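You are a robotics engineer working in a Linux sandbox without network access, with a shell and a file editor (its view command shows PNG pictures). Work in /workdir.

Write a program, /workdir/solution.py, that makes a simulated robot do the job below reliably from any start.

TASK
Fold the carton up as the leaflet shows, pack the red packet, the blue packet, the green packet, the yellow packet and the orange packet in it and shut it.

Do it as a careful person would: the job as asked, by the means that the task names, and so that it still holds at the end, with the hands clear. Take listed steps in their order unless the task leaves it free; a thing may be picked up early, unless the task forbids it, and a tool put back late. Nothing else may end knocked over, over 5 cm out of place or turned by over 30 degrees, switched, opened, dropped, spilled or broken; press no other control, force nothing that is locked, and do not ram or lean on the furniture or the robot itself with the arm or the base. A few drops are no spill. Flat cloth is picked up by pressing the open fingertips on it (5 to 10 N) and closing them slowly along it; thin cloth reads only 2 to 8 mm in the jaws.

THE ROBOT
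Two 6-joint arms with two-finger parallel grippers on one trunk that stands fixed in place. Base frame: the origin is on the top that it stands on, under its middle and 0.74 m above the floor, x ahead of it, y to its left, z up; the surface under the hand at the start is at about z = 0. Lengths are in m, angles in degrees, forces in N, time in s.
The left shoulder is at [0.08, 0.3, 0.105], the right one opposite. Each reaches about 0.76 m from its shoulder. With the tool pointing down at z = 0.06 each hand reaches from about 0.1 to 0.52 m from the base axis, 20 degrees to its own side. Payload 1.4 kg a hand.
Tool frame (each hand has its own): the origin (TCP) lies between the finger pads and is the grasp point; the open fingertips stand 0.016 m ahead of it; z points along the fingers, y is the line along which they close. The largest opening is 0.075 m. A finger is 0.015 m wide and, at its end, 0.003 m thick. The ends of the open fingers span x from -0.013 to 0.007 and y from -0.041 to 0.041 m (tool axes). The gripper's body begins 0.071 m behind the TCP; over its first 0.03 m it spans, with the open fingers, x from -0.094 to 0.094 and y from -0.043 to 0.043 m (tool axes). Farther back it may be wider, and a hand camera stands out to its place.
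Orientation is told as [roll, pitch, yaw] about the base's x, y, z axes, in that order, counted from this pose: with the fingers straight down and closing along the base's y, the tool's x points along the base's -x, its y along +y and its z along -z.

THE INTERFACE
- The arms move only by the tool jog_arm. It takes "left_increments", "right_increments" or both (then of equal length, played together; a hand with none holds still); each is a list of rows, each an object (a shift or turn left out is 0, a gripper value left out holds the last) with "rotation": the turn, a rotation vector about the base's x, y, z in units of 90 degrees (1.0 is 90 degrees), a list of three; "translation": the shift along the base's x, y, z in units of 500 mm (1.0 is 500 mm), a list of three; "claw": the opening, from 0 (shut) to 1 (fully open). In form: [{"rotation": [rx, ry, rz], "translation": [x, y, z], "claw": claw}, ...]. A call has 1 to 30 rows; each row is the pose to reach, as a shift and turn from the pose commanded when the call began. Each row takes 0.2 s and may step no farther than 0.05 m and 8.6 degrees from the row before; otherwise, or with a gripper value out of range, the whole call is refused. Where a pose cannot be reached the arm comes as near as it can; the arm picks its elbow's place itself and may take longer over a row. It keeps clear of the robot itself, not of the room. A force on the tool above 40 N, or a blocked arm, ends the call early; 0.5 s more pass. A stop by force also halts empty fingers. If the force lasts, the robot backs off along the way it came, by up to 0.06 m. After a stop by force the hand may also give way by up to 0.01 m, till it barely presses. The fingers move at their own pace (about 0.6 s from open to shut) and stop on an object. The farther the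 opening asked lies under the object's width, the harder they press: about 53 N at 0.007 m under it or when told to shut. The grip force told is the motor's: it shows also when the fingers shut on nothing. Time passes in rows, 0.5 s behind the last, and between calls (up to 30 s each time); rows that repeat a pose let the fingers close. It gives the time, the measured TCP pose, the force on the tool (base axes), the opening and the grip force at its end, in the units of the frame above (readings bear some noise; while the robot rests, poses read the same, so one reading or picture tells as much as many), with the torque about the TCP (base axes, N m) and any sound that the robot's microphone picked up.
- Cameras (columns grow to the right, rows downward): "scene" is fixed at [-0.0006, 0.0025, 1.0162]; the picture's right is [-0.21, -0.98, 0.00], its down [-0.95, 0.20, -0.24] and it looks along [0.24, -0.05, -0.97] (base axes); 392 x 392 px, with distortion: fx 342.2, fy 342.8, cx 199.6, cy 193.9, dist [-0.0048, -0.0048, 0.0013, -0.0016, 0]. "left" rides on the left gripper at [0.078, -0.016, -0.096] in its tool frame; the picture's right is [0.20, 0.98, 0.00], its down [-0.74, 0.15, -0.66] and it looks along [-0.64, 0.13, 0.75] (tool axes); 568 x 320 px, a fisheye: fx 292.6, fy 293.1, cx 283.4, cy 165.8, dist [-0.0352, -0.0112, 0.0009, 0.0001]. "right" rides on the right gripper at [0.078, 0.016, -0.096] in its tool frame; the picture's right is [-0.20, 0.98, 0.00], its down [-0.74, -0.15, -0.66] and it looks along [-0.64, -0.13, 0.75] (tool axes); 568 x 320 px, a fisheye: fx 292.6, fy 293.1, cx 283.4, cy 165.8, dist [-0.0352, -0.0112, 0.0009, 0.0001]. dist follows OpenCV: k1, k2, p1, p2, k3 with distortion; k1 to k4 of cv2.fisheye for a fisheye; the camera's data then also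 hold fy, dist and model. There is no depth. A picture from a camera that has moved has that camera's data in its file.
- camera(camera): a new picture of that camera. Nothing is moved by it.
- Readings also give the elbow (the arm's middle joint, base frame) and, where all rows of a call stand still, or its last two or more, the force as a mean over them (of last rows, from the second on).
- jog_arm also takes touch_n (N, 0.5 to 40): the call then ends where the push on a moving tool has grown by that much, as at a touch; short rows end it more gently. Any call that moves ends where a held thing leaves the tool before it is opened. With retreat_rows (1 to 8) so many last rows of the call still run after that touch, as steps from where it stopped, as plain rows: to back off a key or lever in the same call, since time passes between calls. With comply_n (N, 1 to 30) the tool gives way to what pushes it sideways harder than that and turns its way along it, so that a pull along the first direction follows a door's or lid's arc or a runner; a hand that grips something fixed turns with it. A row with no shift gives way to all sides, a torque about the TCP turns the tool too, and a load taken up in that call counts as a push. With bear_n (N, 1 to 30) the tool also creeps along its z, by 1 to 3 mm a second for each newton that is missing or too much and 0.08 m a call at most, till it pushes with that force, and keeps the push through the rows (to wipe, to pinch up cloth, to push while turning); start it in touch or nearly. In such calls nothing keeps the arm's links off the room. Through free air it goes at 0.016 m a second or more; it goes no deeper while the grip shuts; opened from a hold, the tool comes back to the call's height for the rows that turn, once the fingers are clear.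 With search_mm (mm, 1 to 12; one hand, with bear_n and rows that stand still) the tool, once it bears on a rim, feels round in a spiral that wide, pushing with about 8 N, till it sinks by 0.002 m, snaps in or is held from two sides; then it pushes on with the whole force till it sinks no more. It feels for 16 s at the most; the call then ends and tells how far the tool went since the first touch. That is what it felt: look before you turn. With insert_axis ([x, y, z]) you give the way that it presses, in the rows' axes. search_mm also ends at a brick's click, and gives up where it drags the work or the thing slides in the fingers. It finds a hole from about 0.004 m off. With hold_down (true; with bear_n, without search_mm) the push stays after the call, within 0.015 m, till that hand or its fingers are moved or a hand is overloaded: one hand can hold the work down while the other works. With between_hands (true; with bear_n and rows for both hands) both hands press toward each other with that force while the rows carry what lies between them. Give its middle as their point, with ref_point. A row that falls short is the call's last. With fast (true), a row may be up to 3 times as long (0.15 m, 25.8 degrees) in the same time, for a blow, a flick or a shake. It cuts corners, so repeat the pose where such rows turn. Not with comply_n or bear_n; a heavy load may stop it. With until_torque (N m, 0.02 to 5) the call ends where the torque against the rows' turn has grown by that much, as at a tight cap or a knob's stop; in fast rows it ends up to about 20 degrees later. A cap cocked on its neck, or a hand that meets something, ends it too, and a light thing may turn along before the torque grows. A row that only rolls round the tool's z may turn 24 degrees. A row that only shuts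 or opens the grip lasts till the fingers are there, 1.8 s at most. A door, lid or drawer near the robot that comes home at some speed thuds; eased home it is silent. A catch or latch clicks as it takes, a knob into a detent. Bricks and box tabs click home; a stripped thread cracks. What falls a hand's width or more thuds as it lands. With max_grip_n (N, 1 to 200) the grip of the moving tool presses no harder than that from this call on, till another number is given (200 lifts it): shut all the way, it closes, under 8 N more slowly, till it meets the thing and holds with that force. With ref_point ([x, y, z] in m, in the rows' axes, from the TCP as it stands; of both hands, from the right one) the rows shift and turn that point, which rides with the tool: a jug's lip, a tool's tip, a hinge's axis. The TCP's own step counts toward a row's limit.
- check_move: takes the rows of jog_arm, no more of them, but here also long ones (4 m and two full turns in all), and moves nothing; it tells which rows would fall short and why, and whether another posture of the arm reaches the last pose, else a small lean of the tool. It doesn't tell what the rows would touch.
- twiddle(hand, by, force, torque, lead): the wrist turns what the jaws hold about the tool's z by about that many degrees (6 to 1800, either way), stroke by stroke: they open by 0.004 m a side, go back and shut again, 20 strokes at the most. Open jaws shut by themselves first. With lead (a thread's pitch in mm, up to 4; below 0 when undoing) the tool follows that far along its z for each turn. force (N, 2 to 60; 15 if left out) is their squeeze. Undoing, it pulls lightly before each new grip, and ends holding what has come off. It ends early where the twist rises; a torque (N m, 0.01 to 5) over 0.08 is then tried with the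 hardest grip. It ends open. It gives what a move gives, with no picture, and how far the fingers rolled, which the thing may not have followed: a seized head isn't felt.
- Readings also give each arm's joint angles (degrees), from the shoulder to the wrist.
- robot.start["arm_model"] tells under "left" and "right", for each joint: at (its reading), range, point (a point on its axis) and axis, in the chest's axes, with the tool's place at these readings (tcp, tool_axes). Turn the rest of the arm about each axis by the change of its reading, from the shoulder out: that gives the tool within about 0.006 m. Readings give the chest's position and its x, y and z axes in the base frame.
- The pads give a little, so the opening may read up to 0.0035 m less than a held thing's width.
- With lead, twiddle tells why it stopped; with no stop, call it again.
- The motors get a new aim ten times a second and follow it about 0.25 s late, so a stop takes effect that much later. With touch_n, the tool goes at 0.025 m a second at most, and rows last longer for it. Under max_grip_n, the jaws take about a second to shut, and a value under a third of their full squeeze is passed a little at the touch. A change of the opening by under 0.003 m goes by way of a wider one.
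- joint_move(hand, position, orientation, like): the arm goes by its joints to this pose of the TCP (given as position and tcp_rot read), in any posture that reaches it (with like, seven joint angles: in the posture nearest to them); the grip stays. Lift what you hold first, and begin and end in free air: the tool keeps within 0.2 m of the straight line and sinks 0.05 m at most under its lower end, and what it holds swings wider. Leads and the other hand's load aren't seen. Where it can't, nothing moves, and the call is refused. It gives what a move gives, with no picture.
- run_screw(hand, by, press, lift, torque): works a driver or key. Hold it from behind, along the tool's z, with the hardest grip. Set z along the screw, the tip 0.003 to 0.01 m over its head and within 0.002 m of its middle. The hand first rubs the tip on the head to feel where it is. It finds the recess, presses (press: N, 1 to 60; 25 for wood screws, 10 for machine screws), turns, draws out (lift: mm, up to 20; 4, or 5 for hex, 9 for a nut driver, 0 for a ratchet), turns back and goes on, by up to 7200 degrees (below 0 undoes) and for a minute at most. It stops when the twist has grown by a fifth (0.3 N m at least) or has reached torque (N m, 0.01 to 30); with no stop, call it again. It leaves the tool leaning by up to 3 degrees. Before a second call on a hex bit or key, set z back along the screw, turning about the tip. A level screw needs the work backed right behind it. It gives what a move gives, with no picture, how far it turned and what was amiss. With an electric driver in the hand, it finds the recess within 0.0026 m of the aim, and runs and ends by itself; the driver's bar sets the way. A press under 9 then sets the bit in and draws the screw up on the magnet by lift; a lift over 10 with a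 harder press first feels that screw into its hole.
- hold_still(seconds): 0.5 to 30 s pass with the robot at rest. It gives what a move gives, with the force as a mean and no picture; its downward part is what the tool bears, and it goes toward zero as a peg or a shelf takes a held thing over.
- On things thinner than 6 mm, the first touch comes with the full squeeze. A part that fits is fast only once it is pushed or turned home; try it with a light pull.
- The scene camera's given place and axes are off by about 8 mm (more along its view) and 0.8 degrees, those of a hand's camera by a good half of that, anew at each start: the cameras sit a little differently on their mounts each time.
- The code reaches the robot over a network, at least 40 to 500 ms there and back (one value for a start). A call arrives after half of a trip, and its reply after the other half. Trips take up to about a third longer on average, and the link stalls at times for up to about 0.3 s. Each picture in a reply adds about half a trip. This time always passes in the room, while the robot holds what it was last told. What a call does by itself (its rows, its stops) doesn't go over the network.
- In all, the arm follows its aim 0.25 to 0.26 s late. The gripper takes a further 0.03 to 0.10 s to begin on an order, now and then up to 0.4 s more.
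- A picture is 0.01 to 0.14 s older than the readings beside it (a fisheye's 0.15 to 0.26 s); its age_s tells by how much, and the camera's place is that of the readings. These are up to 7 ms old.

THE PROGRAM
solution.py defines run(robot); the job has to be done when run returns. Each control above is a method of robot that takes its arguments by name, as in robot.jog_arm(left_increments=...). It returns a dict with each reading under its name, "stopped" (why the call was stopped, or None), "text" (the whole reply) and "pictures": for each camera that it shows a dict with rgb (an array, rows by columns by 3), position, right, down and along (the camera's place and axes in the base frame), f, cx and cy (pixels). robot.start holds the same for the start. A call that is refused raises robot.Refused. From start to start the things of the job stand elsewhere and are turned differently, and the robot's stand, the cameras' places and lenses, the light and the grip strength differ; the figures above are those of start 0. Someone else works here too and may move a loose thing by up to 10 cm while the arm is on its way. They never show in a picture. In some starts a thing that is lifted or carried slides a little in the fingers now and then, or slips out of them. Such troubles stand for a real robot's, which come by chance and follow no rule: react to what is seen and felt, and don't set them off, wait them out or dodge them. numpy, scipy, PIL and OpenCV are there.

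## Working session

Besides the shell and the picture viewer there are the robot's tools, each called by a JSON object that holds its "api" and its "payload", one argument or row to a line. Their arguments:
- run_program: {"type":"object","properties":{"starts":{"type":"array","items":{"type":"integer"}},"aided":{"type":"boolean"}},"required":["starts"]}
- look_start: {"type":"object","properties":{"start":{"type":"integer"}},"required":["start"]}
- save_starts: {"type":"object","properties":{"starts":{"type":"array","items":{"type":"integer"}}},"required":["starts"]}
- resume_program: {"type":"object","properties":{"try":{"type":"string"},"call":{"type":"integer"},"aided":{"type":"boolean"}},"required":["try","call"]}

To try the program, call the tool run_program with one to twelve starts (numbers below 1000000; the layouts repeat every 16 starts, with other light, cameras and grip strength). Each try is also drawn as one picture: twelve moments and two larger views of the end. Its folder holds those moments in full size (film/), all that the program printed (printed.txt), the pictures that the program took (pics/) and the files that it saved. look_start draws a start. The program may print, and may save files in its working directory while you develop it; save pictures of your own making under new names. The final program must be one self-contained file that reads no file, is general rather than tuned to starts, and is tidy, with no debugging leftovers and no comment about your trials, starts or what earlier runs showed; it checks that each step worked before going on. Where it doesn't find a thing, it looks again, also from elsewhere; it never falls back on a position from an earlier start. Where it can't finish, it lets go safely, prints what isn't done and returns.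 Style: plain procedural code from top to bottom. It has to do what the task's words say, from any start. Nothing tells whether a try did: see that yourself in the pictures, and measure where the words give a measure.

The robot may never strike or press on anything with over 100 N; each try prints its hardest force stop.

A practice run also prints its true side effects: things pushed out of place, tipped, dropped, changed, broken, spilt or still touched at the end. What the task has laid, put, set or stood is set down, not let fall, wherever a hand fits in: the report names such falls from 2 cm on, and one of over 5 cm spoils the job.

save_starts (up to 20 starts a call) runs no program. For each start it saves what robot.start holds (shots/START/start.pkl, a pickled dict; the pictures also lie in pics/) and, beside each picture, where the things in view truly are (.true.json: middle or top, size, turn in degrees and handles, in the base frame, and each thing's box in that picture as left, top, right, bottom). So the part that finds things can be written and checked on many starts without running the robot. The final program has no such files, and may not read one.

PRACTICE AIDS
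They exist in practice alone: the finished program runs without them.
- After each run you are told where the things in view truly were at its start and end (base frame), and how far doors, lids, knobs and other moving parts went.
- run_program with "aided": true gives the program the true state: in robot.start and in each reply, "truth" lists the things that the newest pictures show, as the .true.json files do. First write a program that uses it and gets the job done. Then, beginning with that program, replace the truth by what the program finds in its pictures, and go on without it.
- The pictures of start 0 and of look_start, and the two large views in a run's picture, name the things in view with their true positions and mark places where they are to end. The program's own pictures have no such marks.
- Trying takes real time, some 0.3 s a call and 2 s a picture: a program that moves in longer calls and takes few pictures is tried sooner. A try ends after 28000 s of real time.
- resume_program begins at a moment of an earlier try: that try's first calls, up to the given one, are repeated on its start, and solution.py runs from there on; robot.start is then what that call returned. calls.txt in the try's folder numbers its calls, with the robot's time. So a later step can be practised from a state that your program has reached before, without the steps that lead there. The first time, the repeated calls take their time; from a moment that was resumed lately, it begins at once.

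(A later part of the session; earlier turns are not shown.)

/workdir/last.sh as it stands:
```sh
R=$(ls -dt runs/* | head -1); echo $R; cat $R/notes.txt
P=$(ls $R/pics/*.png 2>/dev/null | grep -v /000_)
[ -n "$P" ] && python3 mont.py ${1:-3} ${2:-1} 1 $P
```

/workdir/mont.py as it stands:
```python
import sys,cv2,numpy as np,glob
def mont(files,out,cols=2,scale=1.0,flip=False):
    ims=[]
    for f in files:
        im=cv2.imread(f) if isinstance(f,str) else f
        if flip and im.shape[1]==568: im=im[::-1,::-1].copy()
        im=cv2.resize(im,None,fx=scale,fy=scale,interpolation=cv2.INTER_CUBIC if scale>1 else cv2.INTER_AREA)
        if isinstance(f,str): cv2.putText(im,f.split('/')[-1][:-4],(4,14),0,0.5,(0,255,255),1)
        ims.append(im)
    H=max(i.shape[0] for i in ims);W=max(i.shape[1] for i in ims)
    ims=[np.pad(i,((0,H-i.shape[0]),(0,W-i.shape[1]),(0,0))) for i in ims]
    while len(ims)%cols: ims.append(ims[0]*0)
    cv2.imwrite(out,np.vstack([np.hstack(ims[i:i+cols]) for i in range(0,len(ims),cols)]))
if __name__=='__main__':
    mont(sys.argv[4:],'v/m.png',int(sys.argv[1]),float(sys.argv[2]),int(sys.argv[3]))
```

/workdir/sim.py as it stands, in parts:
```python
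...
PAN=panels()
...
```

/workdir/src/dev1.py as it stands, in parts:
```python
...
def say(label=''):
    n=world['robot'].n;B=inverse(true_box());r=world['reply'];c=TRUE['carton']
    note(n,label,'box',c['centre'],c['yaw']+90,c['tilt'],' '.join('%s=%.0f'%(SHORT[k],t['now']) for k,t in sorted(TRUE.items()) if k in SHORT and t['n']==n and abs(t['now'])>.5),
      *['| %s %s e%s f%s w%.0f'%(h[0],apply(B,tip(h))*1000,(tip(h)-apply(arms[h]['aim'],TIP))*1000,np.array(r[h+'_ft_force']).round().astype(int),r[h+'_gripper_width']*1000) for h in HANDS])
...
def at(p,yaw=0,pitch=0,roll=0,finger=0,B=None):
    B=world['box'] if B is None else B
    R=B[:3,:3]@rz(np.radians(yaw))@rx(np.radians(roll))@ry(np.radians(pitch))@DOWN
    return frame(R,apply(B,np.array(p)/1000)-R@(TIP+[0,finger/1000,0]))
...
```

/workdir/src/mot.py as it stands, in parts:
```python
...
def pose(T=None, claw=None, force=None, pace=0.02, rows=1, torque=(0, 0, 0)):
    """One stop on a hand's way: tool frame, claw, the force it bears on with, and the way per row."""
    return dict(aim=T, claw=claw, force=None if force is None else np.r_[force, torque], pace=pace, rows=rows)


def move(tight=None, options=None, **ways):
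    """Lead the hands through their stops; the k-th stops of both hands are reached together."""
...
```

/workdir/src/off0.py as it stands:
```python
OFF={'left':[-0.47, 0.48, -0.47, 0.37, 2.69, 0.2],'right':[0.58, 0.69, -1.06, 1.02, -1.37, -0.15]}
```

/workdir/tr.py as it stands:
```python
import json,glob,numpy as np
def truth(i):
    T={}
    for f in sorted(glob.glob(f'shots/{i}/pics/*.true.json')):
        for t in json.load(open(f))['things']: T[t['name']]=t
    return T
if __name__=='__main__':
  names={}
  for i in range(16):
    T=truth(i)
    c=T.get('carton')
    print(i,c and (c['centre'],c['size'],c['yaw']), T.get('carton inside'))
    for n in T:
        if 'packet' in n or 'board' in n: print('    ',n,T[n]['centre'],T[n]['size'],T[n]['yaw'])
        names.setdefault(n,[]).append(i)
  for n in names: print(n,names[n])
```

```bash
cd /workdir; cat sim.py
```

```text
"""Local stand-in for the robot (development only)."""
import mujoco, numpy as np, cv2, pickle, copy
exec(open('/workdir/src/kin.py').read())
from tr import truth as layout
S=lambda *v:' '.join('%.6g'%x for x in np.ravel(v))
def quat(R): return S(Rotation.from_matrix(R).as_quat()[[3,0,1,2]])
HINGES=['LS','RS','LF','RF','LB','RB','F','T','I','B','L','P','LW','RW']
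LONG=dict(zip(HINGES,['left side','right side','left front ear','right front ear','left back ear','right back ear','front wall','wall top','inner wall','back wall','lid','lid flap','left lid wing','right lid wing']))
LEN=dict(LS=126,RS=126,LF=41,RF=41,LB=41,RB=41,F=193,T=190,I=186,B=193,L=184,P=175,LW=112,RW=112)
def panels():
    P={'base':(None,(0,0),None,[(-66.5,-96.5),(66.5,-96.5),(66.5,96.5),(-66.5,96.5)])}
    R=lambda a,b,w,v=None:[(a,-w),(a,w),(b,v or w),(b,-(v or w))]
    for n,s in (('L',1),('R',-1)):
        m=lambda pts:[(x,s*y) for x,y in pts]
        P[n+'S']=('base',(0,s*96.5),(s,0,0),m([(-63.2,96.5),(63.2,96.5),(63.2,141.6),(-63.2,141.6)]))
        P[n+'F']=(n+'S',(-63.2,s*120),(0,1,0),m([(-63.2,99.9),(-121.7,99.9),(-121.7,129.6),(-101.3,139.7),(-63.2,139.7)]))
        P[n+'B']=(n+'S',(63.2,s*120),(0,-1,0),m([(63.2,99.9),(116.3,99.9),(116.3,129.6),(96.7,139.7),(63.2,139.7)]))
    P['F']=('base',(-66.5,0),(0,1,0),R(-66.5,-111.5,96.5));P['T']=('F',(-111.5,0),(0,1,0),R(-111.5,-118.3,93.1));P['I']=('T',(-118.3,0),(0,1,0),R(-118.3,-161.4,93.1,90.5))
    P['B']=('base',(66.6,0),(0,-1,0),R(66.6,111.6,96.5));P['L']=('B',(111.6,0),(0,-1,0),R(111.6,234.6,91.9));P['P']=('L',(234.6,0),(0,-1,0),R(234.6,272.6,87.8,75.4))
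    for n,s in (('L',1),('R',-1)): P[n+'W']=('L',(173,s*91.9),(s,0,0),[(x,s*y) for x,y in [(117,91.9),(120.4,101),(131.1,113),(146.9,123),(159.6,129.1),(214.7,129.1),(228.9,91.9)]])
    return P
PAN=panels()
def build(lay,box=None,mu=1.0,mut=.5,dt=.002):
    A=[]
    def mesh(pts):
        A.append('<mesh name="m%d" vertex="%s"/>'%(len(A),S(np.array(pts)/1000)));return 'type="mesh" mesh="m%d"'%(len(A)-1)
    def arm(h):
        s=SIDE[h];ct='contype="%d" conaffinity="%d"'%((2,13) if s>0 else (4,11));n=h[0]
        cnt=[0]
        def g(name,t,c='.25 .25 .28 1',e=''):
            cnt[0]+=1;return '<geom name="%s_%s%d" %s %s rgba="%s" %s/>'%(n,name,cnt[0],t,ct,c,e)
        cyl=lambda name,a,b,r,t='cylinder',c='.25 .25 .28 1':g(name,'type="%s" fromto="%s" size="%g"'%(t,S(np.r_[a,b]/1000),r/1000),c)
        bx=lambda name,a,b,c='.25 .25 .28 1',e='':g(name,'type="box" pos="%s" size="%s"'%(S((np.array(a)+b)/2000),S(abs(np.array(b)-a)/2000)),c,e)
        fl=[.63,1.9,1.5,.195,.175,.15]
        J=lambda i,ax:'<joint name="%s%d" axis="%s" frictionloss="%g" armature="%g" solreffriction=".004 1" solimpfriction=".995 .999 .001"/>'%(n,i,ax,fl[i],.032 if i<3 else .004)
        I=lambda m,p:'<inertial pos="%s" mass="%g" diaginertia="%s"/>'%(S(p),m,S([m*.001]*3))
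        fing=''
        for k in (1,-1):
            sec=[(16,-4,2.7,2.7),(-10,-24.6,7.4,4),(-33,-50,17,8),(-45,-72,22,18)]
            ring=lambda z,x,t,u:[(8,0,z),(8,k*t,z),(x,0,z),(x,k*u,z)]
            fing+='<body name="%sf%d" gravcomp="1">%s<joint name="%sg%d" type="slide" axis="0 %d 0" range="-.002 .0375" armature="2" damping="100"/>'%(n,k,I(.07,(-.02,k*.01,-.04)),n,k,k)
            for i in range(3): fing+=g('tip' if i==0 else 'fin',mesh(ring(*sec[i])+ring(*sec[i+1])),'.3 .35 .5 1' if s>0 else '.3 .5 .35 1','friction="%g" priority="1"'%mu)
            fing+=bx('root',(-94,0,-56),(8,k*22,-45))+bx('root',(-45,0,-72),(8,k*22,-56))+'</body>'
        return f'''<body pos=".06 {s*.3} 0">{g('base',mesh([(x*37,y*w,z) for x in (-1,1) for y in (-1,1) for w,z in ((100,0),(100,20),(37,68))]))}{cyl('base',(0,0,0),(0,0,68),37)}</body>
        <body pos=".06 {s*.3} .105" gravcomp="1">{J(0,'0 0 1')}{I(.3,(0,0,0))}{cyl('sh',(20,-42,0),(20,42,0),33)}
        <body pos=".02 0 0" gravcomp="1">{J(1,'0 1 0')}{I(1.3,(0,0,.13))}{cyl('up',(0,0,20),(0,0,250),29,'capsule','.8 .8 .85 1')}{cyl('elb',(0,-42,264),(0,42,264),33)}
        <body pos="0 0 .264" gravcomp="1">{J(2,'0 1 0')}{I(.9,(.12,0,.055))}{cyl('fore',(40,0,60),(230,0,60),28,'capsule','.8 .8 .85 1')}{cyl('j4',(245,-35,60),(245,35,60),30)}
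        <body pos=".245 0 .06" gravcomp="1">{J(3,'0 1 0')}{I(.46,(.06,0,.05))}{cyl('j5',(74,0,36),(74,0,93),29)}{bx('brk',(20,-20,20),(55,20,90))}
        <body pos=".074 0 0" gravcomp="1">{J(4,'0 0 1')}{I(.35,(0,0,0))}{cyl('j6',(-29,0,0),(40,0,0),29)}
        <body gravcomp="1">{J(5,'1 0 0')}{I(.4,(.06,0,0))}<body name="{h}" pos="{S(FLANGE@WRIST_TO_TCP)}" quat="{quat(FLANGE)}">
        {cyl('mot',(-44,0,-126),(-44,0,-85),29)}{bx('plate',(-94,-43,-85),(8,43,-71))}{bx('cube',(-94,-10,-107),(-73,10,-85))}
        {cyl('stalk',(-20,-s*4,-108),(80,-s*17,-106),4)}{g('cam','type="sphere" size=".013" pos=".087 %g -.107"'%(-s*.018))}{fing}</body></body></body></body></body></body></body>'''
    def panel(name,o):
        par,piv,ax,pts=PAN[name];p=np.r_[piv,1.5]
        x='<joint name="%s" axis="%s" armature="2e-5" damping=".002" range="-100 180"/>'%(name,S(ax)) if par else '<freejoint name="box"/>'
        col={'S':'.85 .65 .35 1','F':'.9 .75 .4 1','B':'.8 .55 .3 1','W':'.9 .6 .45 1','I':'.75 .7 .35 1','P':'.9 .6 .45 1'}.get(name[-1],'.8 .62 .4 1')
        x+='<geom name="%s" %s density="200" contype="8" conaffinity="15" friction="%g" rgba="%s"/>'%(name,mesh([(a-p[0],b-p[1],z) for a,b in pts for z in (-1.5,1.5)]),mut,col)
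        x+=''.join(panel(k,p) for k in PAN if PAN[k][0]==name)
        return '<body name="%s" pos="%s">%s</body>'%(name,S((p-o)/1000),x)
    T=layout(lay);W=''
    for k,t in T.items():
        if 'size' not in t or 'centre' not in t: continue
        a='pos="%s" euler="0 0 %g"'%(S(t['centre'][:2]+[np.mean(t['foot_top_z'])]),t['yaw']);sz='type="box" size="%s"'%S(np.array(t['size'])/2)
        if 'board' in k: W+='<geom name="%s" %s %s rgba=".6 .45 .25 1"/>'%(k,a,sz)
        if 'leaflet' in k: W+='<geom name="leaflet" %s %s rgba="1 1 1 1"/>'%(a,mesh([(x,y,z) for x in (-210,210) for y,z in ((-96,-132),(96,-132),(40,132))]))
        if 'packet' in k: W+='<body name="%s" %s><freejoint/><geom name="%s" %s mass=".03" rgba="%s 1"/></body>'%(k,a,k,sz,dict(r='1 0 0',b='0 0 1',g='0 .7 0',y='1 1 0',o='1 .5 0')[k[0]])
    xml=f'''<mujoco><option timestep="{dt}" integrator="implicitfast" cone="elliptic" impratio="30"/>
    <default><geom solref=".004 1" solimp=".97 .995 .001" friction="{mut}" contype="1" conaffinity="15"/></default>
    <worldbody><geom name="table" type="plane" size="2 2 .1" rgba=".55 .5 .5 1"/><geom name="pole" type="cylinder" fromto="0 0 .02 0 0 1" size=".015" contype="6" conaffinity="0"/>
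    {arm('left')}{arm('right')}{panel('base',np.zeros(3))}{W}</worldbody><asset>{''.join(A)}</asset>
    <equality><joint joint1="lg1" joint2="lg-1" solref=".004 1"/><joint joint1="rg1" joint2="rg-1" solref=".004 1"/></equality>
    <actuator>{''.join(''.join('<position joint="%s%d" kp="%d" kv="%g"/>'%(n,i,80 if i<3 else 10,5 if i<3 else .8) for i in range(6))+'<position joint="%sg1" kp="30000" forcerange="-106 106"/>'%n for n in 'lr')}</actuator></mujoco>'''
    m=mujoco.MjModel.from_xml_string(xml);d=mujoco.MjData(m)
    if box is None: c=T['carton'];box=c['centre'][:2]+[c['yaw']+90]
    a=np.radians(box[2])/2;d.joint('box').qpos=[box[0],box[1],.0015,np.cos(a),0,0,np.sin(a)]
    return m,d
def render(m,d,az=200,el=35,at=(.22,0,.04),dist=.7,fov=35,size=(420,320),C=None,dirs=None):
    W,H=size
    if C is None:
        a,e=np.radians([az,el]);u=np.array([np.cos(a)*np.cos(e),np.sin(a)*np.cos(e),np.sin(e)]);r=np.cross(-u,[0,0,1]);r/=np.linalg.norm(r)
        C=frame(np.array([r,np.cross(-u,r),-u]).T,np.array(at)+u*dist)
    if dirs is None:
        f=H/2/np.tan(np.radians(fov/2));X,Y=np.meshgrid((np.arange(W)-W/2)/f,(np.arange(H)-H/2)/f);dirs=np.stack([X,Y,X*0+1],-1)
    H,W=dirs.shape[:2];D=dirs.reshape(-1,3)@C[:3,:3].T;D/=np.linalg.norm(D,axis=1)[:,None]
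    gid=np.zeros(len(D),np.int32);z=np.zeros(len(D));N=np.zeros(len(D)*3)
    mujoco.mj_multiRay(m,d,C[:3,3].copy(),D.ravel(),None,1,-1,gid,z,N,len(D),10)
    N=N.reshape(-1,3);sh=.45+.35*abs((N*D).sum(1))+.3*np.clip(N@[-.3,.4,.85],0,1)
    im=(m.geom_rgba[gid,:3]*sh[:,None]);im[gid<0]=1;im=im.reshape(H,W,3);G=gid.reshape(H,W)
    im[1:][G[1:]!=G[:-1]]*=.55;im[:,1:][G[:,1:]!=G[:,:-1]]*=.55
    return np.ascontiguousarray((np.clip(im,0,1)*255).astype(np.uint8)[...,::-1])
def set_arm(m,d,h,q,claw):
    for i in range(6): d.joint(h[0]+str(i)).qpos=q[i]
    for k in (1,-1): d.joint('%sg%d'%(h[0],k)).qpos=claw*.0375
def geoms(m,pre): return [i for i in range(m.ngeom) if m.geom(i).name.startswith(pre)]
def gap(m,d,A,B,far=.08):
    A,B=np.array(A),np.array(B);best=(far,'','')
    L=np.linalg.norm(d.geom_xpos[A][:,None]-d.geom_xpos[B],axis=2)-m.geom_rbound[A][:,None]-np.where(m.geom_rbound[B]>0,m.geom_rbound[B],9)
    for k in np.argsort(L,axis=None):
        if L.flat[k]>best[0]: break
        a,b=A[k//len(B)],B[k%len(B)];x=mujoco.mj_geomDistance(m,d,a,b,far,None)
        if x<best[0] and x!=0: best=(x,m.geom(a).name,m.geom(b).name)
    return best
def hand_geoms(m,h): return geoms(m,tuple(h[0]+'_'+k for k in ('j4','j5','brk','j6','mot','plate','cube','stalk','cam','tip','fin','root')))
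def body_geoms(m,h): return geoms(m,('pole',)+tuple(h[0]+'_'+k for k in ('base','sh','up')))
class Refused(Exception): pass
def law(a,rest,top,dt,par):
    """Rest angles (degrees) after this step."""
    return np.maximum(rest,np.minimum(a-17,par['keep']*a))
class Robot:
    Refused=Refused
    def __init__(s,lay=0,box=None,offset=None,fold={},seed=0,keep=.46,stiff=3.0,noise=0,**kw):
        s.m,s.d=m,d=build(lay,box,**kw);st=pickle.load(open(f'/workdir/shots/{lay}/start.pkl','rb'));s.rng=np.random.default_rng(seed)
        s.off={h:np.zeros(6) if offset is None else np.radians(offset[h]) for h in HANDS}
        for h in HANDS: s.off[h]=s.off[h]+np.radians(s.rng.normal(0,noise,6)*[.5,.3,.3,1,1,1])
        s.qa={h:[m.joint(h[0]+str(i)).qposadr[0] for i in range(6)] for h in HANDS};s.act={'left':slice(0,6),'right':slice(7,13)}
        if noise:
            for h in HANDS: m.dof_frictionloss[[m.joint(h[0]+str(i)).dofadr[0] for i in range(6)]]*=s.rng.uniform(.8,1.2,6)
        s.cmd={h:tool_read(st,h) for h in HANDS};s.claw={h:1. for h in HANDS};s.aim={h:joints_for(h,s.cmd[h]) for h in HANDS};s.grip={h:53. for h in HANDS}
        for h in HANDS: set_arm(m,d,h,s.aim[h]+s.off[h],1);d.ctrl[s.act[h]]=s.aim[h]+s.off[h];d.ctrl[s.act[h].stop]=.0375
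        s.ha=[m.joint(n).qposadr[0] for n in HINGES];s.hj=[m.joint(n).id for n in HINGES]
        m.jnt_stiffness[s.hj]=[LEN[n]*stiff/1000 for n in HINGES]
        s.rest=np.array([fold.get(n,0.) for n in HINGES],float);s.top=s.rest.copy();s.par=dict(keep=keep);d.qpos[s.ha]=np.radians(s.rest)
        s.hand_of=np.array([{'l_':0,'r_':1}.get(m.geom(i).name[:2],-1) for i in range(m.ngeom)]);s.peak=0;s.touched={};s.film=[];s.fail=[]
        s.k=mujoco.MjData(m);s.wait(.3);s.start=s.reply()
    def wait(s,t,way=None):
        m,d=s.m,s.d;n=round(t/.02);f6=np.zeros(6)
        for i in range(n):
            for h in HANDS:
                if way and h in way: s.aim[h]=way[h][0]+(way[h][1]-way[h][0])*(i+1)/n
                a=s.act[h];d.ctrl[a]+=(s.aim[h]+s.off[h]-d.ctrl[a])*.15
                d.ctrl[a.stop]+=np.clip(s.claw[h]*.0375-(s.claw[h]<.01)*.003-d.ctrl[a.stop],-.00125,.00125);m.actuator_forcerange[a.stop,0]=-2*s.grip[h]
            a=np.degrees(d.qpos[s.ha]);s.top=np.maximum(s.top,a);s.rest=law(a,s.rest,s.top,.02,s.par);m.qpos_spring[s.ha]=np.radians(s.rest)
            mujoco.mj_step(m,d,round(.02/m.opt.timestep))
            if i%2: continue
            G=d.contact.geom;H=s.hand_of[G];F=np.zeros((2,3))
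            for c in np.flatnonzero(H.max(1)>=0):
                mujoco.mj_contactForce(m,d,c,f6);f=f6[:3]@d.contact.frame[c].reshape(3,3)
                for j in (0,1):
                    if H[c,j]>=0: F[H[c,j]]+=f*(2*j-1)
                if f6[0]>.3:
                    j=int(H[c,1]>=0);k=m.geom(G[c,j]).name.rstrip('0123456789')+':'+m.geom(G[c,1-j]).name;s.touched[k]=max(s.touched.get(k,0),round(f6[0]))
            s.peak=max(s.peak,np.linalg.norm(F,axis=1).max())
    def angles(s): return dict(zip(HINGES,np.degrees(s.d.qpos[s.ha])))
    def box(s): b=s.d.body('base');R=b.xmat.reshape(3,3);return frame(R,b.xpos-R[:,2]*.0015)
    def reply(s,text=''):
        d=s.d;r=dict(stopped=None,text=text,clock=d.time-.3)
        for h in HANDS:
            T,P,A=chain(h,d.qpos[s.qa[h]]-s.off[h]);J=np.hstack([np.cross(A,T[:3,3]-P),A]);w=-np.linalg.lstsq(J,d.actuator_force[s.act[h]],rcond=1e-3)[0]
            r.update({h+'_position':T[:3,3].tolist(),h+'_tcp_rot':Rotation.from_matrix(T[:3,:3]@DOWN).as_euler('xyz',degrees=True).tolist(),h+'_ft_force':w[:3].round(1).tolist(),h+'_torque':w[3:].round(2).tolist(),h+'_gripper_width':max(0,2*d.joint(h[0]+'g1').qpos[0])})
        B=s.box();r['truth']=[dict(name='carton',centre=(B[:3,3]+B[:3,2]*.0015).round(3).tolist(),yaw=round(np.degrees(np.arctan2(B[1,0],B[0,0]))-90),tilt=round(np.degrees(np.arccos(min(1,B[2,2])))))]
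        r['truth']+=[dict(name='carton '+LONG[n],now=round(a,1)) for n,a in s.angles().items()]
        return r
    def clear(s,Q):
        for h in HANDS: set_arm(s.m,s.k,h,Q[h],s.claw[h])
        mujoco.mj_kinematics(s.m,s.k)
        if not hasattr(s,'hg'): s.hg={h:hand_geoms(s.m,h) for h in HANDS};s.bg={h:body_geoms(s.m,h) for h in HANDS};s.ag={h:geoms(s.m,h[0]+'_') for h in HANDS}
        G=[gap(s.m,s.k,s.ag['left'],s.ag['right'],.03)]+[gap(s.m,s.k,s.hg[h],s.bg[h],.06) for h in HANDS]
        return min((g[0]-.025*(g[2]=='pole'),)+g[1:] for g in G)
    def jog_arm(s,max_grip_n=None,**kw):
        rows={h:kw[h+'_increments'] for h in HANDS if h+'_increments' in kw};S0=dict(s.cmd);s.peak=0;worst=(1,);s.wait(.1)
        for h in rows:
            if max_grip_n: s.grip[h]=min(53,max_grip_n)
        for step in zip(*rows.values()):
            way={}
            for h,row in zip(rows,step):
                s.cmd[h]=frame(turn(np.array(row['rotation'])*np.pi/2)@S0[h][:3,:3],S0[h][:3,3]+np.array(row['translation'])*.5);s.claw[h]=row['claw']
                way[h]=(s.aim[h],joints_for(h,s.cmd[h]))
            s.wait(.2,way);worst=min(worst,s.clear(s.aim))
        s.wait(.5)
        return s.reply('\n'.join(['PEAK %.0f N'%s.peak]*int(s.peak>33)+['NEAR %.0f %s %s'%(worst[0]*1000,*worst[1:])]*int(worst[0]<.02)) or 'clock')
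    def joint_move(s,hand,position,orientation):
        s.cmd[hand]=frame(Rotation.from_euler('xyz',orientation,degrees=True).as_matrix()@DOWN,position);s.wait(.5,{hand:(s.aim[hand],joints_for(hand,s.cmd[hand]))});s.wait(.5);return s.reply('clock')
    def hold_still(s,seconds): s.wait(seconds);return s.reply('clock')
    def shot(s,label,views=((200,35),),**kw):
        for az,el in views:
            im=render(s.m,s.d,az,el,at=s.box()[:3,3]+(.01,0,.05),**kw);cv2.putText(im,label,(4,14),0,.5,(0,255,255),1);s.film.append(im)
```

```bash
cd /workdir; cat runs/022_start0/notes.txt; cat runs/022_start0/printed.txt | tail -5; tail -5 runs/022_start0/calls.txt | cut -c1-300; ls runs/022_start0 runs/022_start0/film; cat runs/019_start0/notes.txt | tail -12
```

```text
3 still box [0.213, -0.055, 0.002] -8.0 0 LS=25 | l [  0.3 114.   29.6] e[0.2 0.  0.1] f[0 0 0] w75 | r [ 128.  -158.9   83.1] e[ 0.   0.  -0.1] f[0 0 0] w60
   ! 4 jog_arm stops so far: 1, the hardest at 40 N
   ! 4 jog_arm stopped in row 24 (left hand): the force on the tool passed its limit at 40 N (the readings are from after the stop); the commanded pose is now the measured one
   ! 5 joint_move stops so far: 1, the hardest at 40 N
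   ! 6 joint_move stops so far: 1, the hardest at 40 N
         ~~~~^^
  File "solution.py", line 309, in main
    assert move(left=[pose(at((0,115,50),0,-10),1),pose(E(160,40,-30),0),pose(E(150,10,-30))],right=[pose(H(40),0),pose(H(12)),pose(H(5),rows=3),pose(force=(0,0,-20),rows=4)]); say('ready')
           ~~~~^^^^^^^^^^^^^^^^^^^^^^^^^^^^^^^^^^^^^^^^^^^^^^^^^^^^^^^^^^^^^^^^^^^^^^^^^^^^^^^^^^^^^^^^^^^^^^^^^^^^^^^^^^^^^^^^^^^^^^^^^^^^^^^^^^^^^^^^^^^^^^^^^^^^^^^^^^^^^^^^
AssertionError
31 63.3 s joint_move
32 64.7 s hold_still
33 70.1 s jog_arm
34 71.2 s joint_move
35 72.2 s joint_move
runs/022_start0:
calls.txt
film
film.png
log.pkl
notes.txt
printed.txt
solution.py

runs/022_start0/film:
00_54s.png
01_54s.png
02_61s.png
03_61s.png
04_61s.png
05_61s.png
06_70s.png
07_70s.png
08_70s.png
09_70s.png
10_72s.png
11_72s.png
18 open box [0.207, -0.082, 0.002] -11.0 0 LS=21 | l [ -4.5 128.4  18.3] e[1.3 4.9 2.6] f[ 2 -1  6] w75 | r [ 136.9 -124.3   83.1] e[ 0.   0.  -0.1] f[ 0 -1 -1] w60
19 still box [0.207, -0.082, 0.002] -11.0 0 LS=21 | l [ -4.5 128.4  18.3] e[1.3 4.9 2.6] f[2 0 4] w75 | r [ 136.9 -124.3   83.1] e[ 0.   0.  -0.1] f[0 0 0] w60
20 shut box [0.207, -0.081, 0.002] -11.0 0 LS=20 | l [ -3.2 125.4  16.5] e[2.  2.8 0.7] f[0 1 2] w0 | r [ 137.  -125.3   83.1] e[ 0.   0.  -0.1] f[0 0 0] w60
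21 twist 124 box [0.209, -0.085, 0.003] -10.0 1 LS=10 | l [ -4.5 125.2  10.1] e[ 1.   2.8 -3.8] f[-1  5  1] w0 | r [ 132.2 -124.2   83.1] e[ 0.  -0.1 -0.1] f[ 0 -1  0] w60
[-0.07, 0.01, 0.0]
22 open box [0.211, -0.094, 0.011] -8.0 5 B=1 F=1 LW=1 LS=5 | l [ -3.7 153.2  29.2] e[ 3.4 22.  15.2] f[0 5 5] w74 | r [ 124.5 -120.    83.1] e[ 0.   0.  -0.1] f[1 0 0] w60
23 still box [0.211, -0.094, 0.011] -8.0 5 B=1 F=1 LW=1 LS=5 | l [ -3.7 153.3  29.2] e[ 3.4 22.  15.2] f[-1  4  6] w74 | r [ 124.5 -120.1   83.1] e[ 0.  -0.1 -0.1] f[-1  0 -1] w60
24 shut box [0.212, -0.091, 0.002] -8.0 0 LS=15 | l [ -1.9 135.1  18.3] e[3.7 6.8 4.4] f[-1  2  0] w0 | r [ 124.  -123.2   83.1] e[ 0.  -0.1 -0.1] f[0 0 0] w60
25 still box [0.212, -0.091, 0.002] -8.0 0 LS=15 | l [ -2.5 134.5  17.1] e[3.  6.2 3.2] f[0 1 0] w0 | r [ 124.  -123.2   83.1] e[ 0.  -0.1 -0.1] f[0 0 1] w60
26 open box [0.215, -0.109, 0.002] -3.0 0 LW=1 LS=14 | l [  4.9 155.5  26.2] e[ 1.2 -2.   1.2] f[ 2 -3  0] w75 | r [ 108.8 -115.7   83.1] e[ 0.  -0.1 -0.1] f[1 0 0] w60
27 still box [0.215, -0.109, 0.002] -3.0 0 LW=1 LS=14 | l [  5.  155.6  26. ] e[ 1.3 -1.9  1. ] f[ 2 -4  0] w75 | r [ 108.8 -115.7   83.1] e[ 0.  -0.1 -0.1] f[1 0 0] w60
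28 still box [0.215, -0.109, 0.002] -3.0 0 LW=1 LS=14 | l [  4.4 157.   25.4] e[ 0.7 -0.4  0.4] f[ 1 -3  0] w75 | r [ 108.8 -115.7   83.1] e[ 0.  -0.1 -0.1] f[0 0 0] w60
```

View /workdir/start0/pics/000_scene.png

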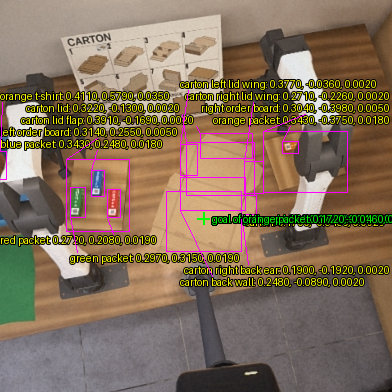

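View /workdir/runs/022_start0/film.png

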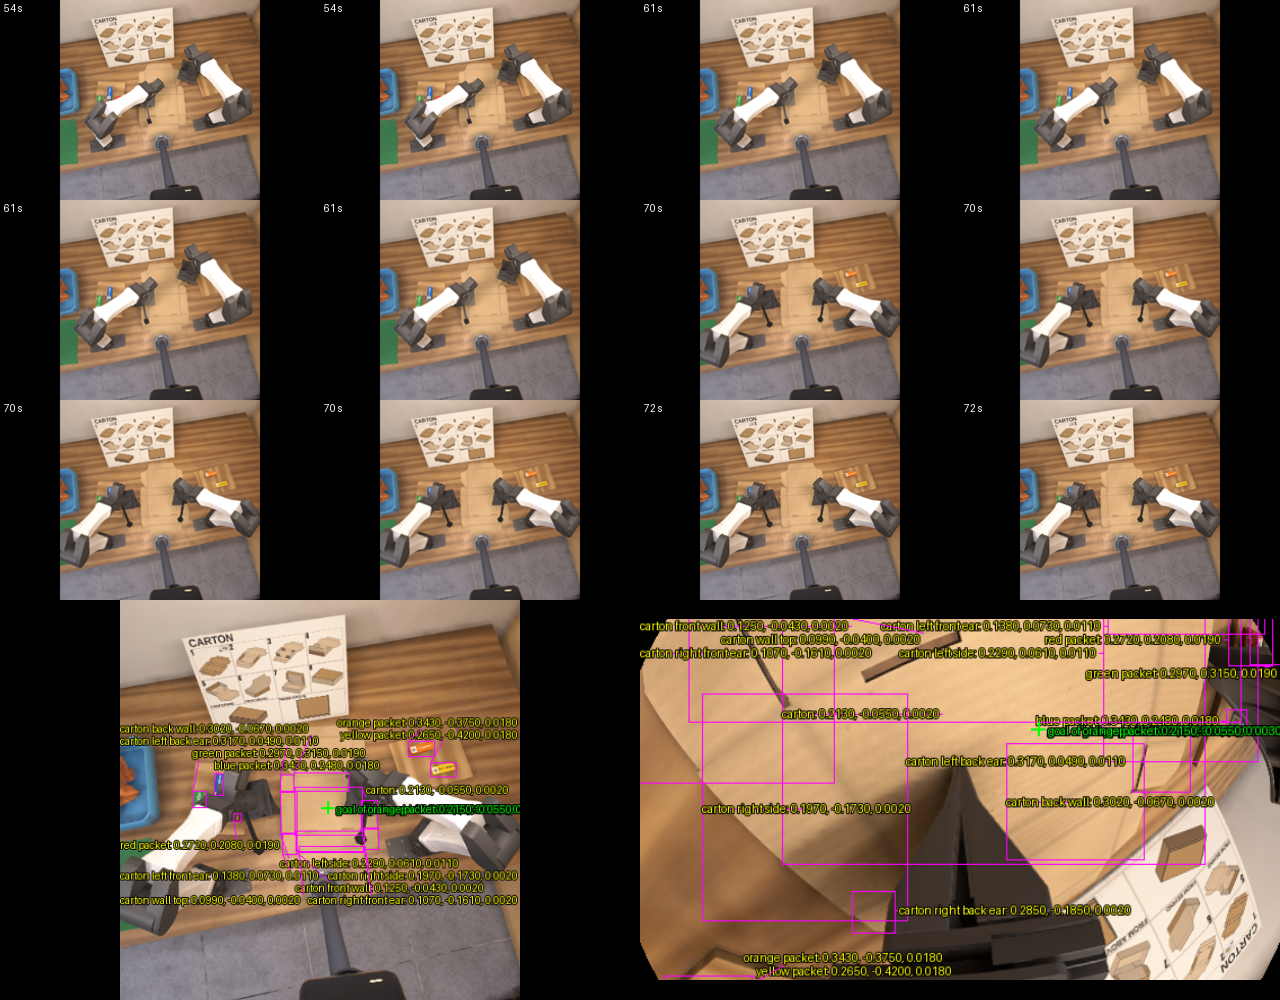

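```bash
cd /workdir; python3 - <<'E'
s=open('src/e7.py').read()
a=s.index('    assert move(');b=s.index('\n',a)
s=s[:a]+'''    move(left=[pose(at((0,115,50),0,-10),1),pose(E(160,40,-30),0)],right=[pose(H(40),0),pose(H(16))]); say('above')
    move(right=[pose(H(5),rows=4)]); say('touch')
    move(right=[pose(force=(0,0,-8),rows=3)]); say('8')
    move(right=[pose(force=(0,0,-15),rows=3)]); say('15')
    move(left=[pose(E(150,20,-30),rows=3)]); say('l20')
    move(left=[pose(E(150,11,-30),rows=3)]); say('l11')'''+s[b:]
open('src/e7.py','w').write(s)
E
cat > mk.sh <<'E'
cd /workdir; cat src/kin.py src/mot.py src/dev1.py src/off0.py src/$1.py > solution.py
E
sh mk.sh e7
```

```text
(no output)
```

{"api": "resume_program", "payload": {
  "try": "019_start0",
  "call": 29,
  "aided": true
}}

```text
start 0: the program ran to its end; ended at 193 s after 43 calls; force stops 0; side effects: spares box is still touched; picture: runs/023_start0/film.png
truly, at the start (base frame, m): carton middle [0.17, -0.045, 0.002], turned -119.0 degrees; red packet middle [0.272, 0.208, 0.019], turned 167.0 degrees; carton inside top [0.172, -0.046, 0.003], turned -119.0 degrees; blue packet middle [0.343, 0.248, 0.018], turned 167.0 degrees; green packet middle [0.297, 0.315, 0.019], turned 167.0 degrees; yellow packet middle [0.265, -0.42, 0.018], turned 93.0 degrees; orange packet middle [0.343, -0.375, 0.018], turned 93.0 degrees; left order board middle [0.314, 0.255, 0.005], turned 77.0 degrees; carton lid flap middle [0.391, -0.169, 0.002], turned to 0.0 degrees (shut 90.0, open 0.0); right order board middle [0.304, -0.398, 0.005], turned 3.0 degrees; carton right lid wing middle [0.271, -0.226, 0.002], turned to 0.0 degrees (shut 90.0, open 0.0); carton lid middle [0.322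, -0.13, 0.002], turned to -0.0 degrees (shut 90.0, open 0.0); carton right back ear middle [0.19, -0.192, 0.002], turned to 0.0 degrees (shut 90.0, open 0.0); carton back wall middle [0.248, -0.089, 0.002], turned to -0.0 degrees (shut 90.0, open 0.0); carton left lid wing middle [0.377, -0.036, 0.002], turned to 0.0 degrees (shut 90.0, open 0.0); orange t-shirt middle [0.411, 0.579, 0.035], its own corners (two of the hem, then the upper outer ends) [[0.383, 0.545, 0.006], [0.394, 0.603, 0.005], [0.379, 0.665, 0.005], [0.448, 0.531, 0.005]], the middle of its top edge [0.427, 0.635, 0.026], 20% lying open
truly, at the end (base frame, m): carton middle [0.214, -0.054, 0.002], turned -98.0 degrees; red packet middle [0.272, 0.208, 0.019], turned 167.0 degrees; carton inside top [0.216, -0.055, 0.003], turned -98.0 degrees; blue packet middle [0.343, 0.248, 0.018], turned 167.0 degrees; green packet middle [0.297, 0.315, 0.019], turned 167.0 degrees; yellow packet middle [0.265, -0.42, 0.018], turned 93.0 degrees; orange packet middle [0.343, -0.375, 0.018], turned 93.0 degrees; carton left side middle [0.227, 0.039, 0.024], turned to 96.0 degrees (shut 90.0, open 0.0); carton right side middle [0.198, -0.172, 0.002], turned to 0.1 degrees (shut 90.0, open 0.0); carton left front ear middle [0.146, 0.07, 0.026], turned to -44.6 degrees (shut 90.0, open 0.0); carton left back ear middle [0.31, 0.046, 0.026], turned to -44.7 degrees (shut 90.0, open 0.0); carton front wall middle [0.126, -0.042, 0.002], turned to 0.0 degrees (shut 90.0, open 0.0); carton back wall middle [0.303, -0.066, 0.002], turned to 0.1 degrees (shut 90.0, open 0.0); carton right front ear middle [0.107, -0.16, 0.002], turned to 0.1 degrees (shut 90.0, open 0.0); carton right back ear middle [0.286,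 -0.184, 0.002], turned to 0.2 degrees (shut 90.0, open 0.0); carton wall top middle [0.1, -0.039, 0.002], turned to -0.0 degrees (shut 90.0, open 0.0)
truly, parts that move: carton lid flap turns from 90 (shut) to 0 (open) degrees: 0 at the start, 0 to 0 on the way, 0 at the end; carton right lid wing turns from 90 (shut) to 0 (open) degrees: 0 at the start, 0 to 0 on the way, 0 at the end; carton lid turns from 90 (shut) to 0 (open) degrees: -0 at the start, -0 to -0 on the way, -0 at the end; carton right back ear turns from 90 (shut) to 0 (open) degrees: 0 at the start, 0 to 0.2 on the way, 0.2 at the end; carton back wall turns from 90 (shut) to 0 (open) degrees: -0 at the start, -0 to 0.2 on the way, 0.1 at the end; carton left lid wing turns from 90 (shut) to 0 (open) degrees: 0 at the start, 0 to 0.1 on the way, 0.1 at the end; carton left side turns from 90 (shut) to 0 (open) degrees: 55.4 at the start, 24.8 to 160.9 on the way, 96 at the end; carton left back ear turns from 90 (shut) to 0 (open) degrees: 0.3 at the start, -78.9 to 0.3 on the way, -44.7 at the end
```

```bash
cd /workdir; sh last.sh
```

```text
runs/023_start0
3 still box [0.213, -0.055, 0.002] -8.0 0 LS=25 | l [  0.3 114.   29.6] e[0.2 0.  0.1] f[0 0 0] w75 | r [ 128.  -158.9   83.1] e[ 0.   0.  -0.1] f[0 0 0] w60
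4 above box [0.213, -0.055, 0.002] -8.0 0 LS=25 | l [  0.4 161.8  40.2] e[0.7 1.8 0.2] f[ 3 -2  1] w51 | r [ -0.6 -45.3  16.6] e[-0.6 -0.2  0.6] f[ 1 -2  2] w0
5 touch box [0.214, -0.055, 0.002] -8.0 0 LS=25 | l [ -0.2 160.6  40.3] e[0.9 0.6 0.3] f[ 3 -1  1] w24 | r [ -2.3 -45.    7.5] e[-1.3  0.4  2.5] f[-1 -2  8] w0
6 8 box [0.214, -0.055, 0.002] -8.0 0 LS=25 | l [ -0.2 160.7  40.2] e[0.9 0.7 0.2] f[ 2 -2  0] w0 | r [ -1.9 -46.4   6.4] e[-1.1 -1.1  1.4] f[-1 -1 14] w0
7 15 box [0.214, -0.055, 0.002] -8.0 0 LS=25 | l [ -0.3 160.6  40.1] e[0.8 0.7 0.1] f[ 3 -1  1] w0 | r [ -3.1 -48.1   3.8] e[-2.5 -2.7 -1.2] f[ 0  0 19] w0
8 l20 box [0.214, -0.055, 0.002] -8.0 0 LS=25 | l [ -2.2 150.6  20.3] e[-1.1  0.9  0.3] f[1 2 2] w0 | r [ -3.1 -48.1   3.7] e[-2.5 -2.7 -1.3] f[ 1  0 18] w0
9 l11 box [0.214, -0.055, 0.002] -8.0 0 LS=25 | l [ -1.7 150.5  12.2] e[-0.6  0.7  1.2] f[1 0 2] w0 | r [ -3.1 -48.1   3.7] e[-2.5 -2.7 -1.3] f[ 0 -1 19] w0
11 f 4 box [0.214, -0.055, 0.002] -8.0 0 LS=41 | l [ -5.5 128.1  19.4] e[-5.3  2.2 -2.3] f[ 0  4 -3] w0 | r [ -3.2 -48.2   3.7] e[-2.6 -2.7 -1.3] f[ 0 -2 18] w0
12 f 4 box [0.214, -0.055, 0.002] -8.0 0 LS=53 | l [ -5.5 120.8  26.7] e[-5.6  0.2 -1.3] f[ 1  3 -5] w0 | r [ -3.2 -48.2   3.7] e[-2.6 -2.7 -1.3] f[ 1 -2 19] w0
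13 f 4 box [0.214, -0.055, 0.002] -8.0 0 LS=64 | l [ -5.2 113.4  31. ] e[-5.4 -1.  -1.7] f[-2  5 -4] w0 | r [ -3.2 -48.2   3.7] e[-2.6 -2.7 -1.3] f[ 1 -1 19] w0
14 f 4 box [0.214, -0.055, 0.002] -8.0 0 LS=70 | l [ -5.9 108.7  32.9] e[-5.9  0.4 -2.6] f[-3  6 -2] w0 | r [ -3.2 -48.2   3.7] e[-2.6 -2.7 -1.3] f[ 0 -1 18] w0
15 f 6 box [0.214, -0.055, 0.002] -8.0 0 LS=74 | l [ -5.9 106.1  34.1] e[-5.7  1.9 -2.8] f[-2  7 -1] w0 | r [ -3.2 -48.1   3.7] e[-2.6 -2.6 -1.3] f[-1 -2 19] w0
16 f 7 box [0.214, -0.055, 0.002] -8.0 0 LS=80 | l [ -5.8 102.9  35. ] e[-5.9 -0.9 -1.9] f[-1  7 -3] w0 | r [ -3.2 -48.2   3.7] e[-2.6 -2.7 -1.3] f[-1 -1 20] w0
17 f 8 box [0.214, -0.055, 0.002] -8.0 0 LS=81 | l [ -5.6 102.1  35.5] e[-5.9 -1.7 -1.4] f[-1  5 -3] w0 | r [ -3.3 -48.1   3.7] e[-2.7 -2.6 -1.3] f[ 0 -2 19] w0
18 f 10 box [0.214, -0.055, 0.002] -8.0 0 LS=97 | l [-5.5 93.8 39.6] e[-6.9 -9.9  2.7] f[-1  5 -2] w0 | r [ -3.3 -48.    3.7] e[-2.7 -2.5 -1.3] f[ 0 -2 19] w0
19 hold box [0.214, -0.055, 0.002] -8.0 0 LS=102 | l [-5.2 90.6 42.1] e[ -7.1 -13.2   5.1] f[-1  2 -1] w0 | r [ -3.3 -48.    3.7] e[-2.7 -2.5 -1.3] f[ 0 -2 19] w0
101.5
20 off box [0.214, -0.055, 0.002] -8.0 0 LS=55 | l [  0.1 148.9  31.1] e[-0.1 -1.1  1.1] f[ 1 -2 -3] w0 | r [ -3.3 -48.    3.6] e[-2.7 -2.5 -1.4] f[ 1  0 18] w0
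54.7
21 still box [0.214, -0.054, 0.002] -8.0 0 LS=55 | l [  2.1 147.7  33.7] e[ 1.8 -1.6  3.7] f[ 1 -2 -2] w0 | r [ -3.3 -49.    3.6] e[-2.8 -2.5 -1.4] f[-1 -1 18] w0
54.7
23 hold box [0.214, -0.054, 0.002] -8.0 0 LS=110 | l [-2.5 78.  50.7] e[ -5.3 -20.   12.9] f[-2  4  0] w0 | r [ -3.4 -48.9   3.6] e[-2.9 -2.4 -1.4] f[-2 -2 19] w0
109.8
24 off box [0.214, -0.054, 0.002] -8.0 0 LS=51 | l [  0.5 149.4  31.6] e[ 0.4 -0.6  1.6] f[ 0 -2 -2] w0 | r [ -3.4 -48.9   3.6] e[-2.9 -2.4 -1.4] f[ 0 -2 18] w0
51.3
25 still box [0.214, -0.054, 0.002] -8.0 0 LS=51 | l [  1.4 149.4  32.8] e[ 1.3 -0.7  2.8] f[ 1 -1 -2] w0 | r [ -3.4 -48.9   3.6] e[-2.9 -2.4 -1.4] f[ 0 -1 18] w0
51.3
27 f 10 box [0.214, -0.054, 0.002] -8.0 0 LS=134 | l [-4.6 66.8 36.3] e[ -6.7 -15.2   1.1] f[ 0  4 -1] w0 | r [ -3.4 -48.9   3.6] e[-2.9 -2.4 -1.4] f[ 1 -2 19] w0
28 hold box [0.214, -0.054, 0.002] -8.0 0 LS=134 | l [-4.6 66.8 36.3] e[ -6.7 -15.2   1.1] f[0 3 0] w0 | r [ -3.5 -48.9   3.5] e[-3.  -2.4 -1.5] f[-1 -2 19] w0
134.1
29 off box [0.214, -0.054, 0.002] -8.0 0 LB=-1 LF=-1 LS=75 | l [  0.7 150.3  29.5] e[ 0.8  0.1 -0.5] f[ 2 -3  0] w0 | r [ -3.5 -48.8   3.5] e[-3.  -2.3 -1.5] f[-1 -2 19] w0
75.4
30 still box [0.214, -0.054, 0.002] -8.0 0 LB=-1 LF=-1 LS=75 | l [ -0.5 151.2  28.6] e[-0.3  1.3 -1.4] f[ 2 -2  0] w0 | r [ -3.5 -48.8   3.5] e[-3.  -2.3 -1.5] f[ 0 -1 18] w0
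75.4
32 f 10 box [0.214, -0.054, 0.002] -8.0 0 LB=-15 LF=-16 LS=143 | l [-5.1 68.1 26. ] e[-5.1  0.6  1.6] f[-1  9 12] w0 | r [ -3.5 -48.8   3.5] e[-3.  -2.3 -1.5] f[ 0 -2 18] w0
33 f 12 box [0.214, -0.054, 0.002] -8.0 0 LB=-28 LF=-28 LS=147 | l [-5.5 66.6 23.3] e[-5.2  1.9  2.9] f[ 0  7 15] w0 | r [ -3.5 -48.8   3.5] e[-3.  -2.3 -1.5] f[ 1 -2 18] w0
34 f 13 box [0.214, -0.054, 0.001] -8.0 0 LB=-51 LF=-51 LS=154 | l [-5.6 65.  19.2] e[-5.4  1.7  1.4] f[ 0  7 18] w0 | r [ -3.5 -48.8   3.5] e[-3.  -2.3 -1.5] f[-1 -1 20] w0
35 f 14 box [0.214, -0.054, 0.001] -8.0 0 LB=-75 LF=-75 LS=160 | l [-5.8 63.7 16.1] e[-5.6  1.5  0.4] f[ 1  4 16] w0 | r [ -3.5 -48.8   3.5] e[-3.  -2.3 -1.5] f[ 0 -2 18] w0
36 f 16 box [0.214, -0.054, 0.001] -8.0 0 LB=-76 LF=-76 LS=160 | l [-6.  63.8 15.9] e[-5.8  1.6  0.2] f[ 0  5 16] w0 | r [ -3.5 -48.8   3.5] e[-3.  -2.3 -1.5] f[ 0 -1 18] w0
37 f 18 box [0.214, -0.054, 0.001] -8.0 0 LB=-78 LF=-78 LS=160 | l [-6.4 63.7 15.4] e[-6.2  1.6 -0.3] f[ 2  5 19] w0 | r [ -3.5 -48.8   3.5] e[-3.  -2.3 -1.5] f[ 1 -2 18] w0
38 f 19 box [0.214, -0.054, 0.001] -8.0 0 LB=-78 LF=-78 LS=161 | l [-6.6 63.7 15.2] e[-6.5  1.6 -0.5] f[ 0  5 19] w0 | r [ -3.5 -48.8   3.5] e[-3.  -2.3 -1.5] f[ 0 -2 18] w0
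39 f 20 box [0.214, -0.054, 0.001] -8.0 0 LB=-78 LF=-78 LS=161 | l [-7.  64.8 12.2] e[-6.7  2.7 -3.5] f[ 0  6 19] w0 | r [ -3.5 -48.8   3.5] e[-3.  -2.3 -1.5] f[ 0 -2 18] w0
40 f 22 box [0.214, -0.054, 0.001] -8.0 0 LB=-79 LF=-79 LS=161 | l [-7.3 64.8 11.8] e[-7.   2.8 -3.9] f[ 1  5 20] w0 | r [ -3.5 -48.7   3.5] e[-3.  -2.2 -1.5] f[ 0 -2 18] w0
41 hold box [0.214, -0.054, 0.001] -8.0 0 LB=-79 LF=-79 LS=161 | l [-7.3 64.7 11.8] e[-7.   2.7 -3.9] f[ 0  4 21] w0 | r [ -3.5 -48.7   3.5] e[-3.  -2.2 -1.5] f[ 0 -3 19] w0
160.9
42 off box [0.214, -0.054, 0.002] -8.0 0 LB=-45 LF=-45 LS=96 | l [  1.8 149.5  30.3] e[ 1.7 -0.7  0.3] f[ 2 -2  1] w0 | r [ -3.5 -48.7   3.5] e[-3.  -2.2 -1.5] f[ 0 -2 18] w0
96.0
43 still box [0.214, -0.054, 0.002] -8.0 0 LB=-45 LF=-45 LS=96 | l [  0.3 150.4  29.3] e[ 0.3  0.3 -0.7] f[ 4 -3  0] w0 | r [ -3.5 -48.6   3.5] e[-3.  -2.1 -1.5] f[ 0 -1 18] w0
96.0
```

```bash
cd /workdir; cat > t16.py <<'E'
import numpy as np,cv2
from tr import truth
import sim
from mont import mont
ims=[]
for i in range(16):
    T=truth(i);im=np.full((300,400,3),255,np.uint8)
    px=lambda P:np.round(np.c_[200-np.array(P)[:,1]*380,270-np.array(P)[:,0]*380]).astype(np.int32)
    for k,t in T.items():
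        if 'size' in t and 'centre' in t and ('carton' not in k):
            a=np.radians(t['yaw']);R=np.array([[np.cos(a),-np.sin(a)],[np.sin(a),np.cos(a)]])
            P=np.array([[-1,-1],[1,-1],[1,1],[-1,1]])*np.array(t['size'][:2])/2@R.T+t['centre'][:2]
            cv2.polylines(im,[px(P)],True,(200,0,0) if 'packet' in k else (0,0,0),1)
            if 'leaflet' in k: print(i,P.round(3).tolist())
    c=T['carton'];a=np.radians(c['yaw']+90);R=np.array([[np.cos(a),-np.sin(a)],[np.sin(a),np.cos(a)]])
    for n,p in sim.PAN.items(): cv2.polylines(im,[px(np.array(p[3])/1000@R.T+c['centre'][:2])],True,(0,120,200),1)
    for y in (-.3,.3): cv2.polylines(im,[px([(.023,y-.1),(.097,y-.1),(.097,y+.1),(.023,y+.1)])],True,(0,0,255),1)
    cv2.circle(im,(200,270),6,(0,0,255),-1);cv2.circle(im,(200,270),18,(0,0,255),1);cv2.putText(im,str(i),(5,15),0,.5,0);cv2.rectangle(im,(0,0),(399,299),(180,180,180))
    ims.append(im)
mont(ims,'v/m.png',4)
print({k:v for k,v in truth(0).items() if 'leaflet' in k or 'left order' in k})
E
python3 t16.py
```

```text
{'left order board': {'name': 'left order board', 'centre': [0.314, 0.255, 0.005], 'size': [0.17, 0.22, 0.009], 'yaw': 77.0, 'tilt': 0, 'foot_top_z': [0.0, 0.009], 'box': [66, 159, 129, 231]}}
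```

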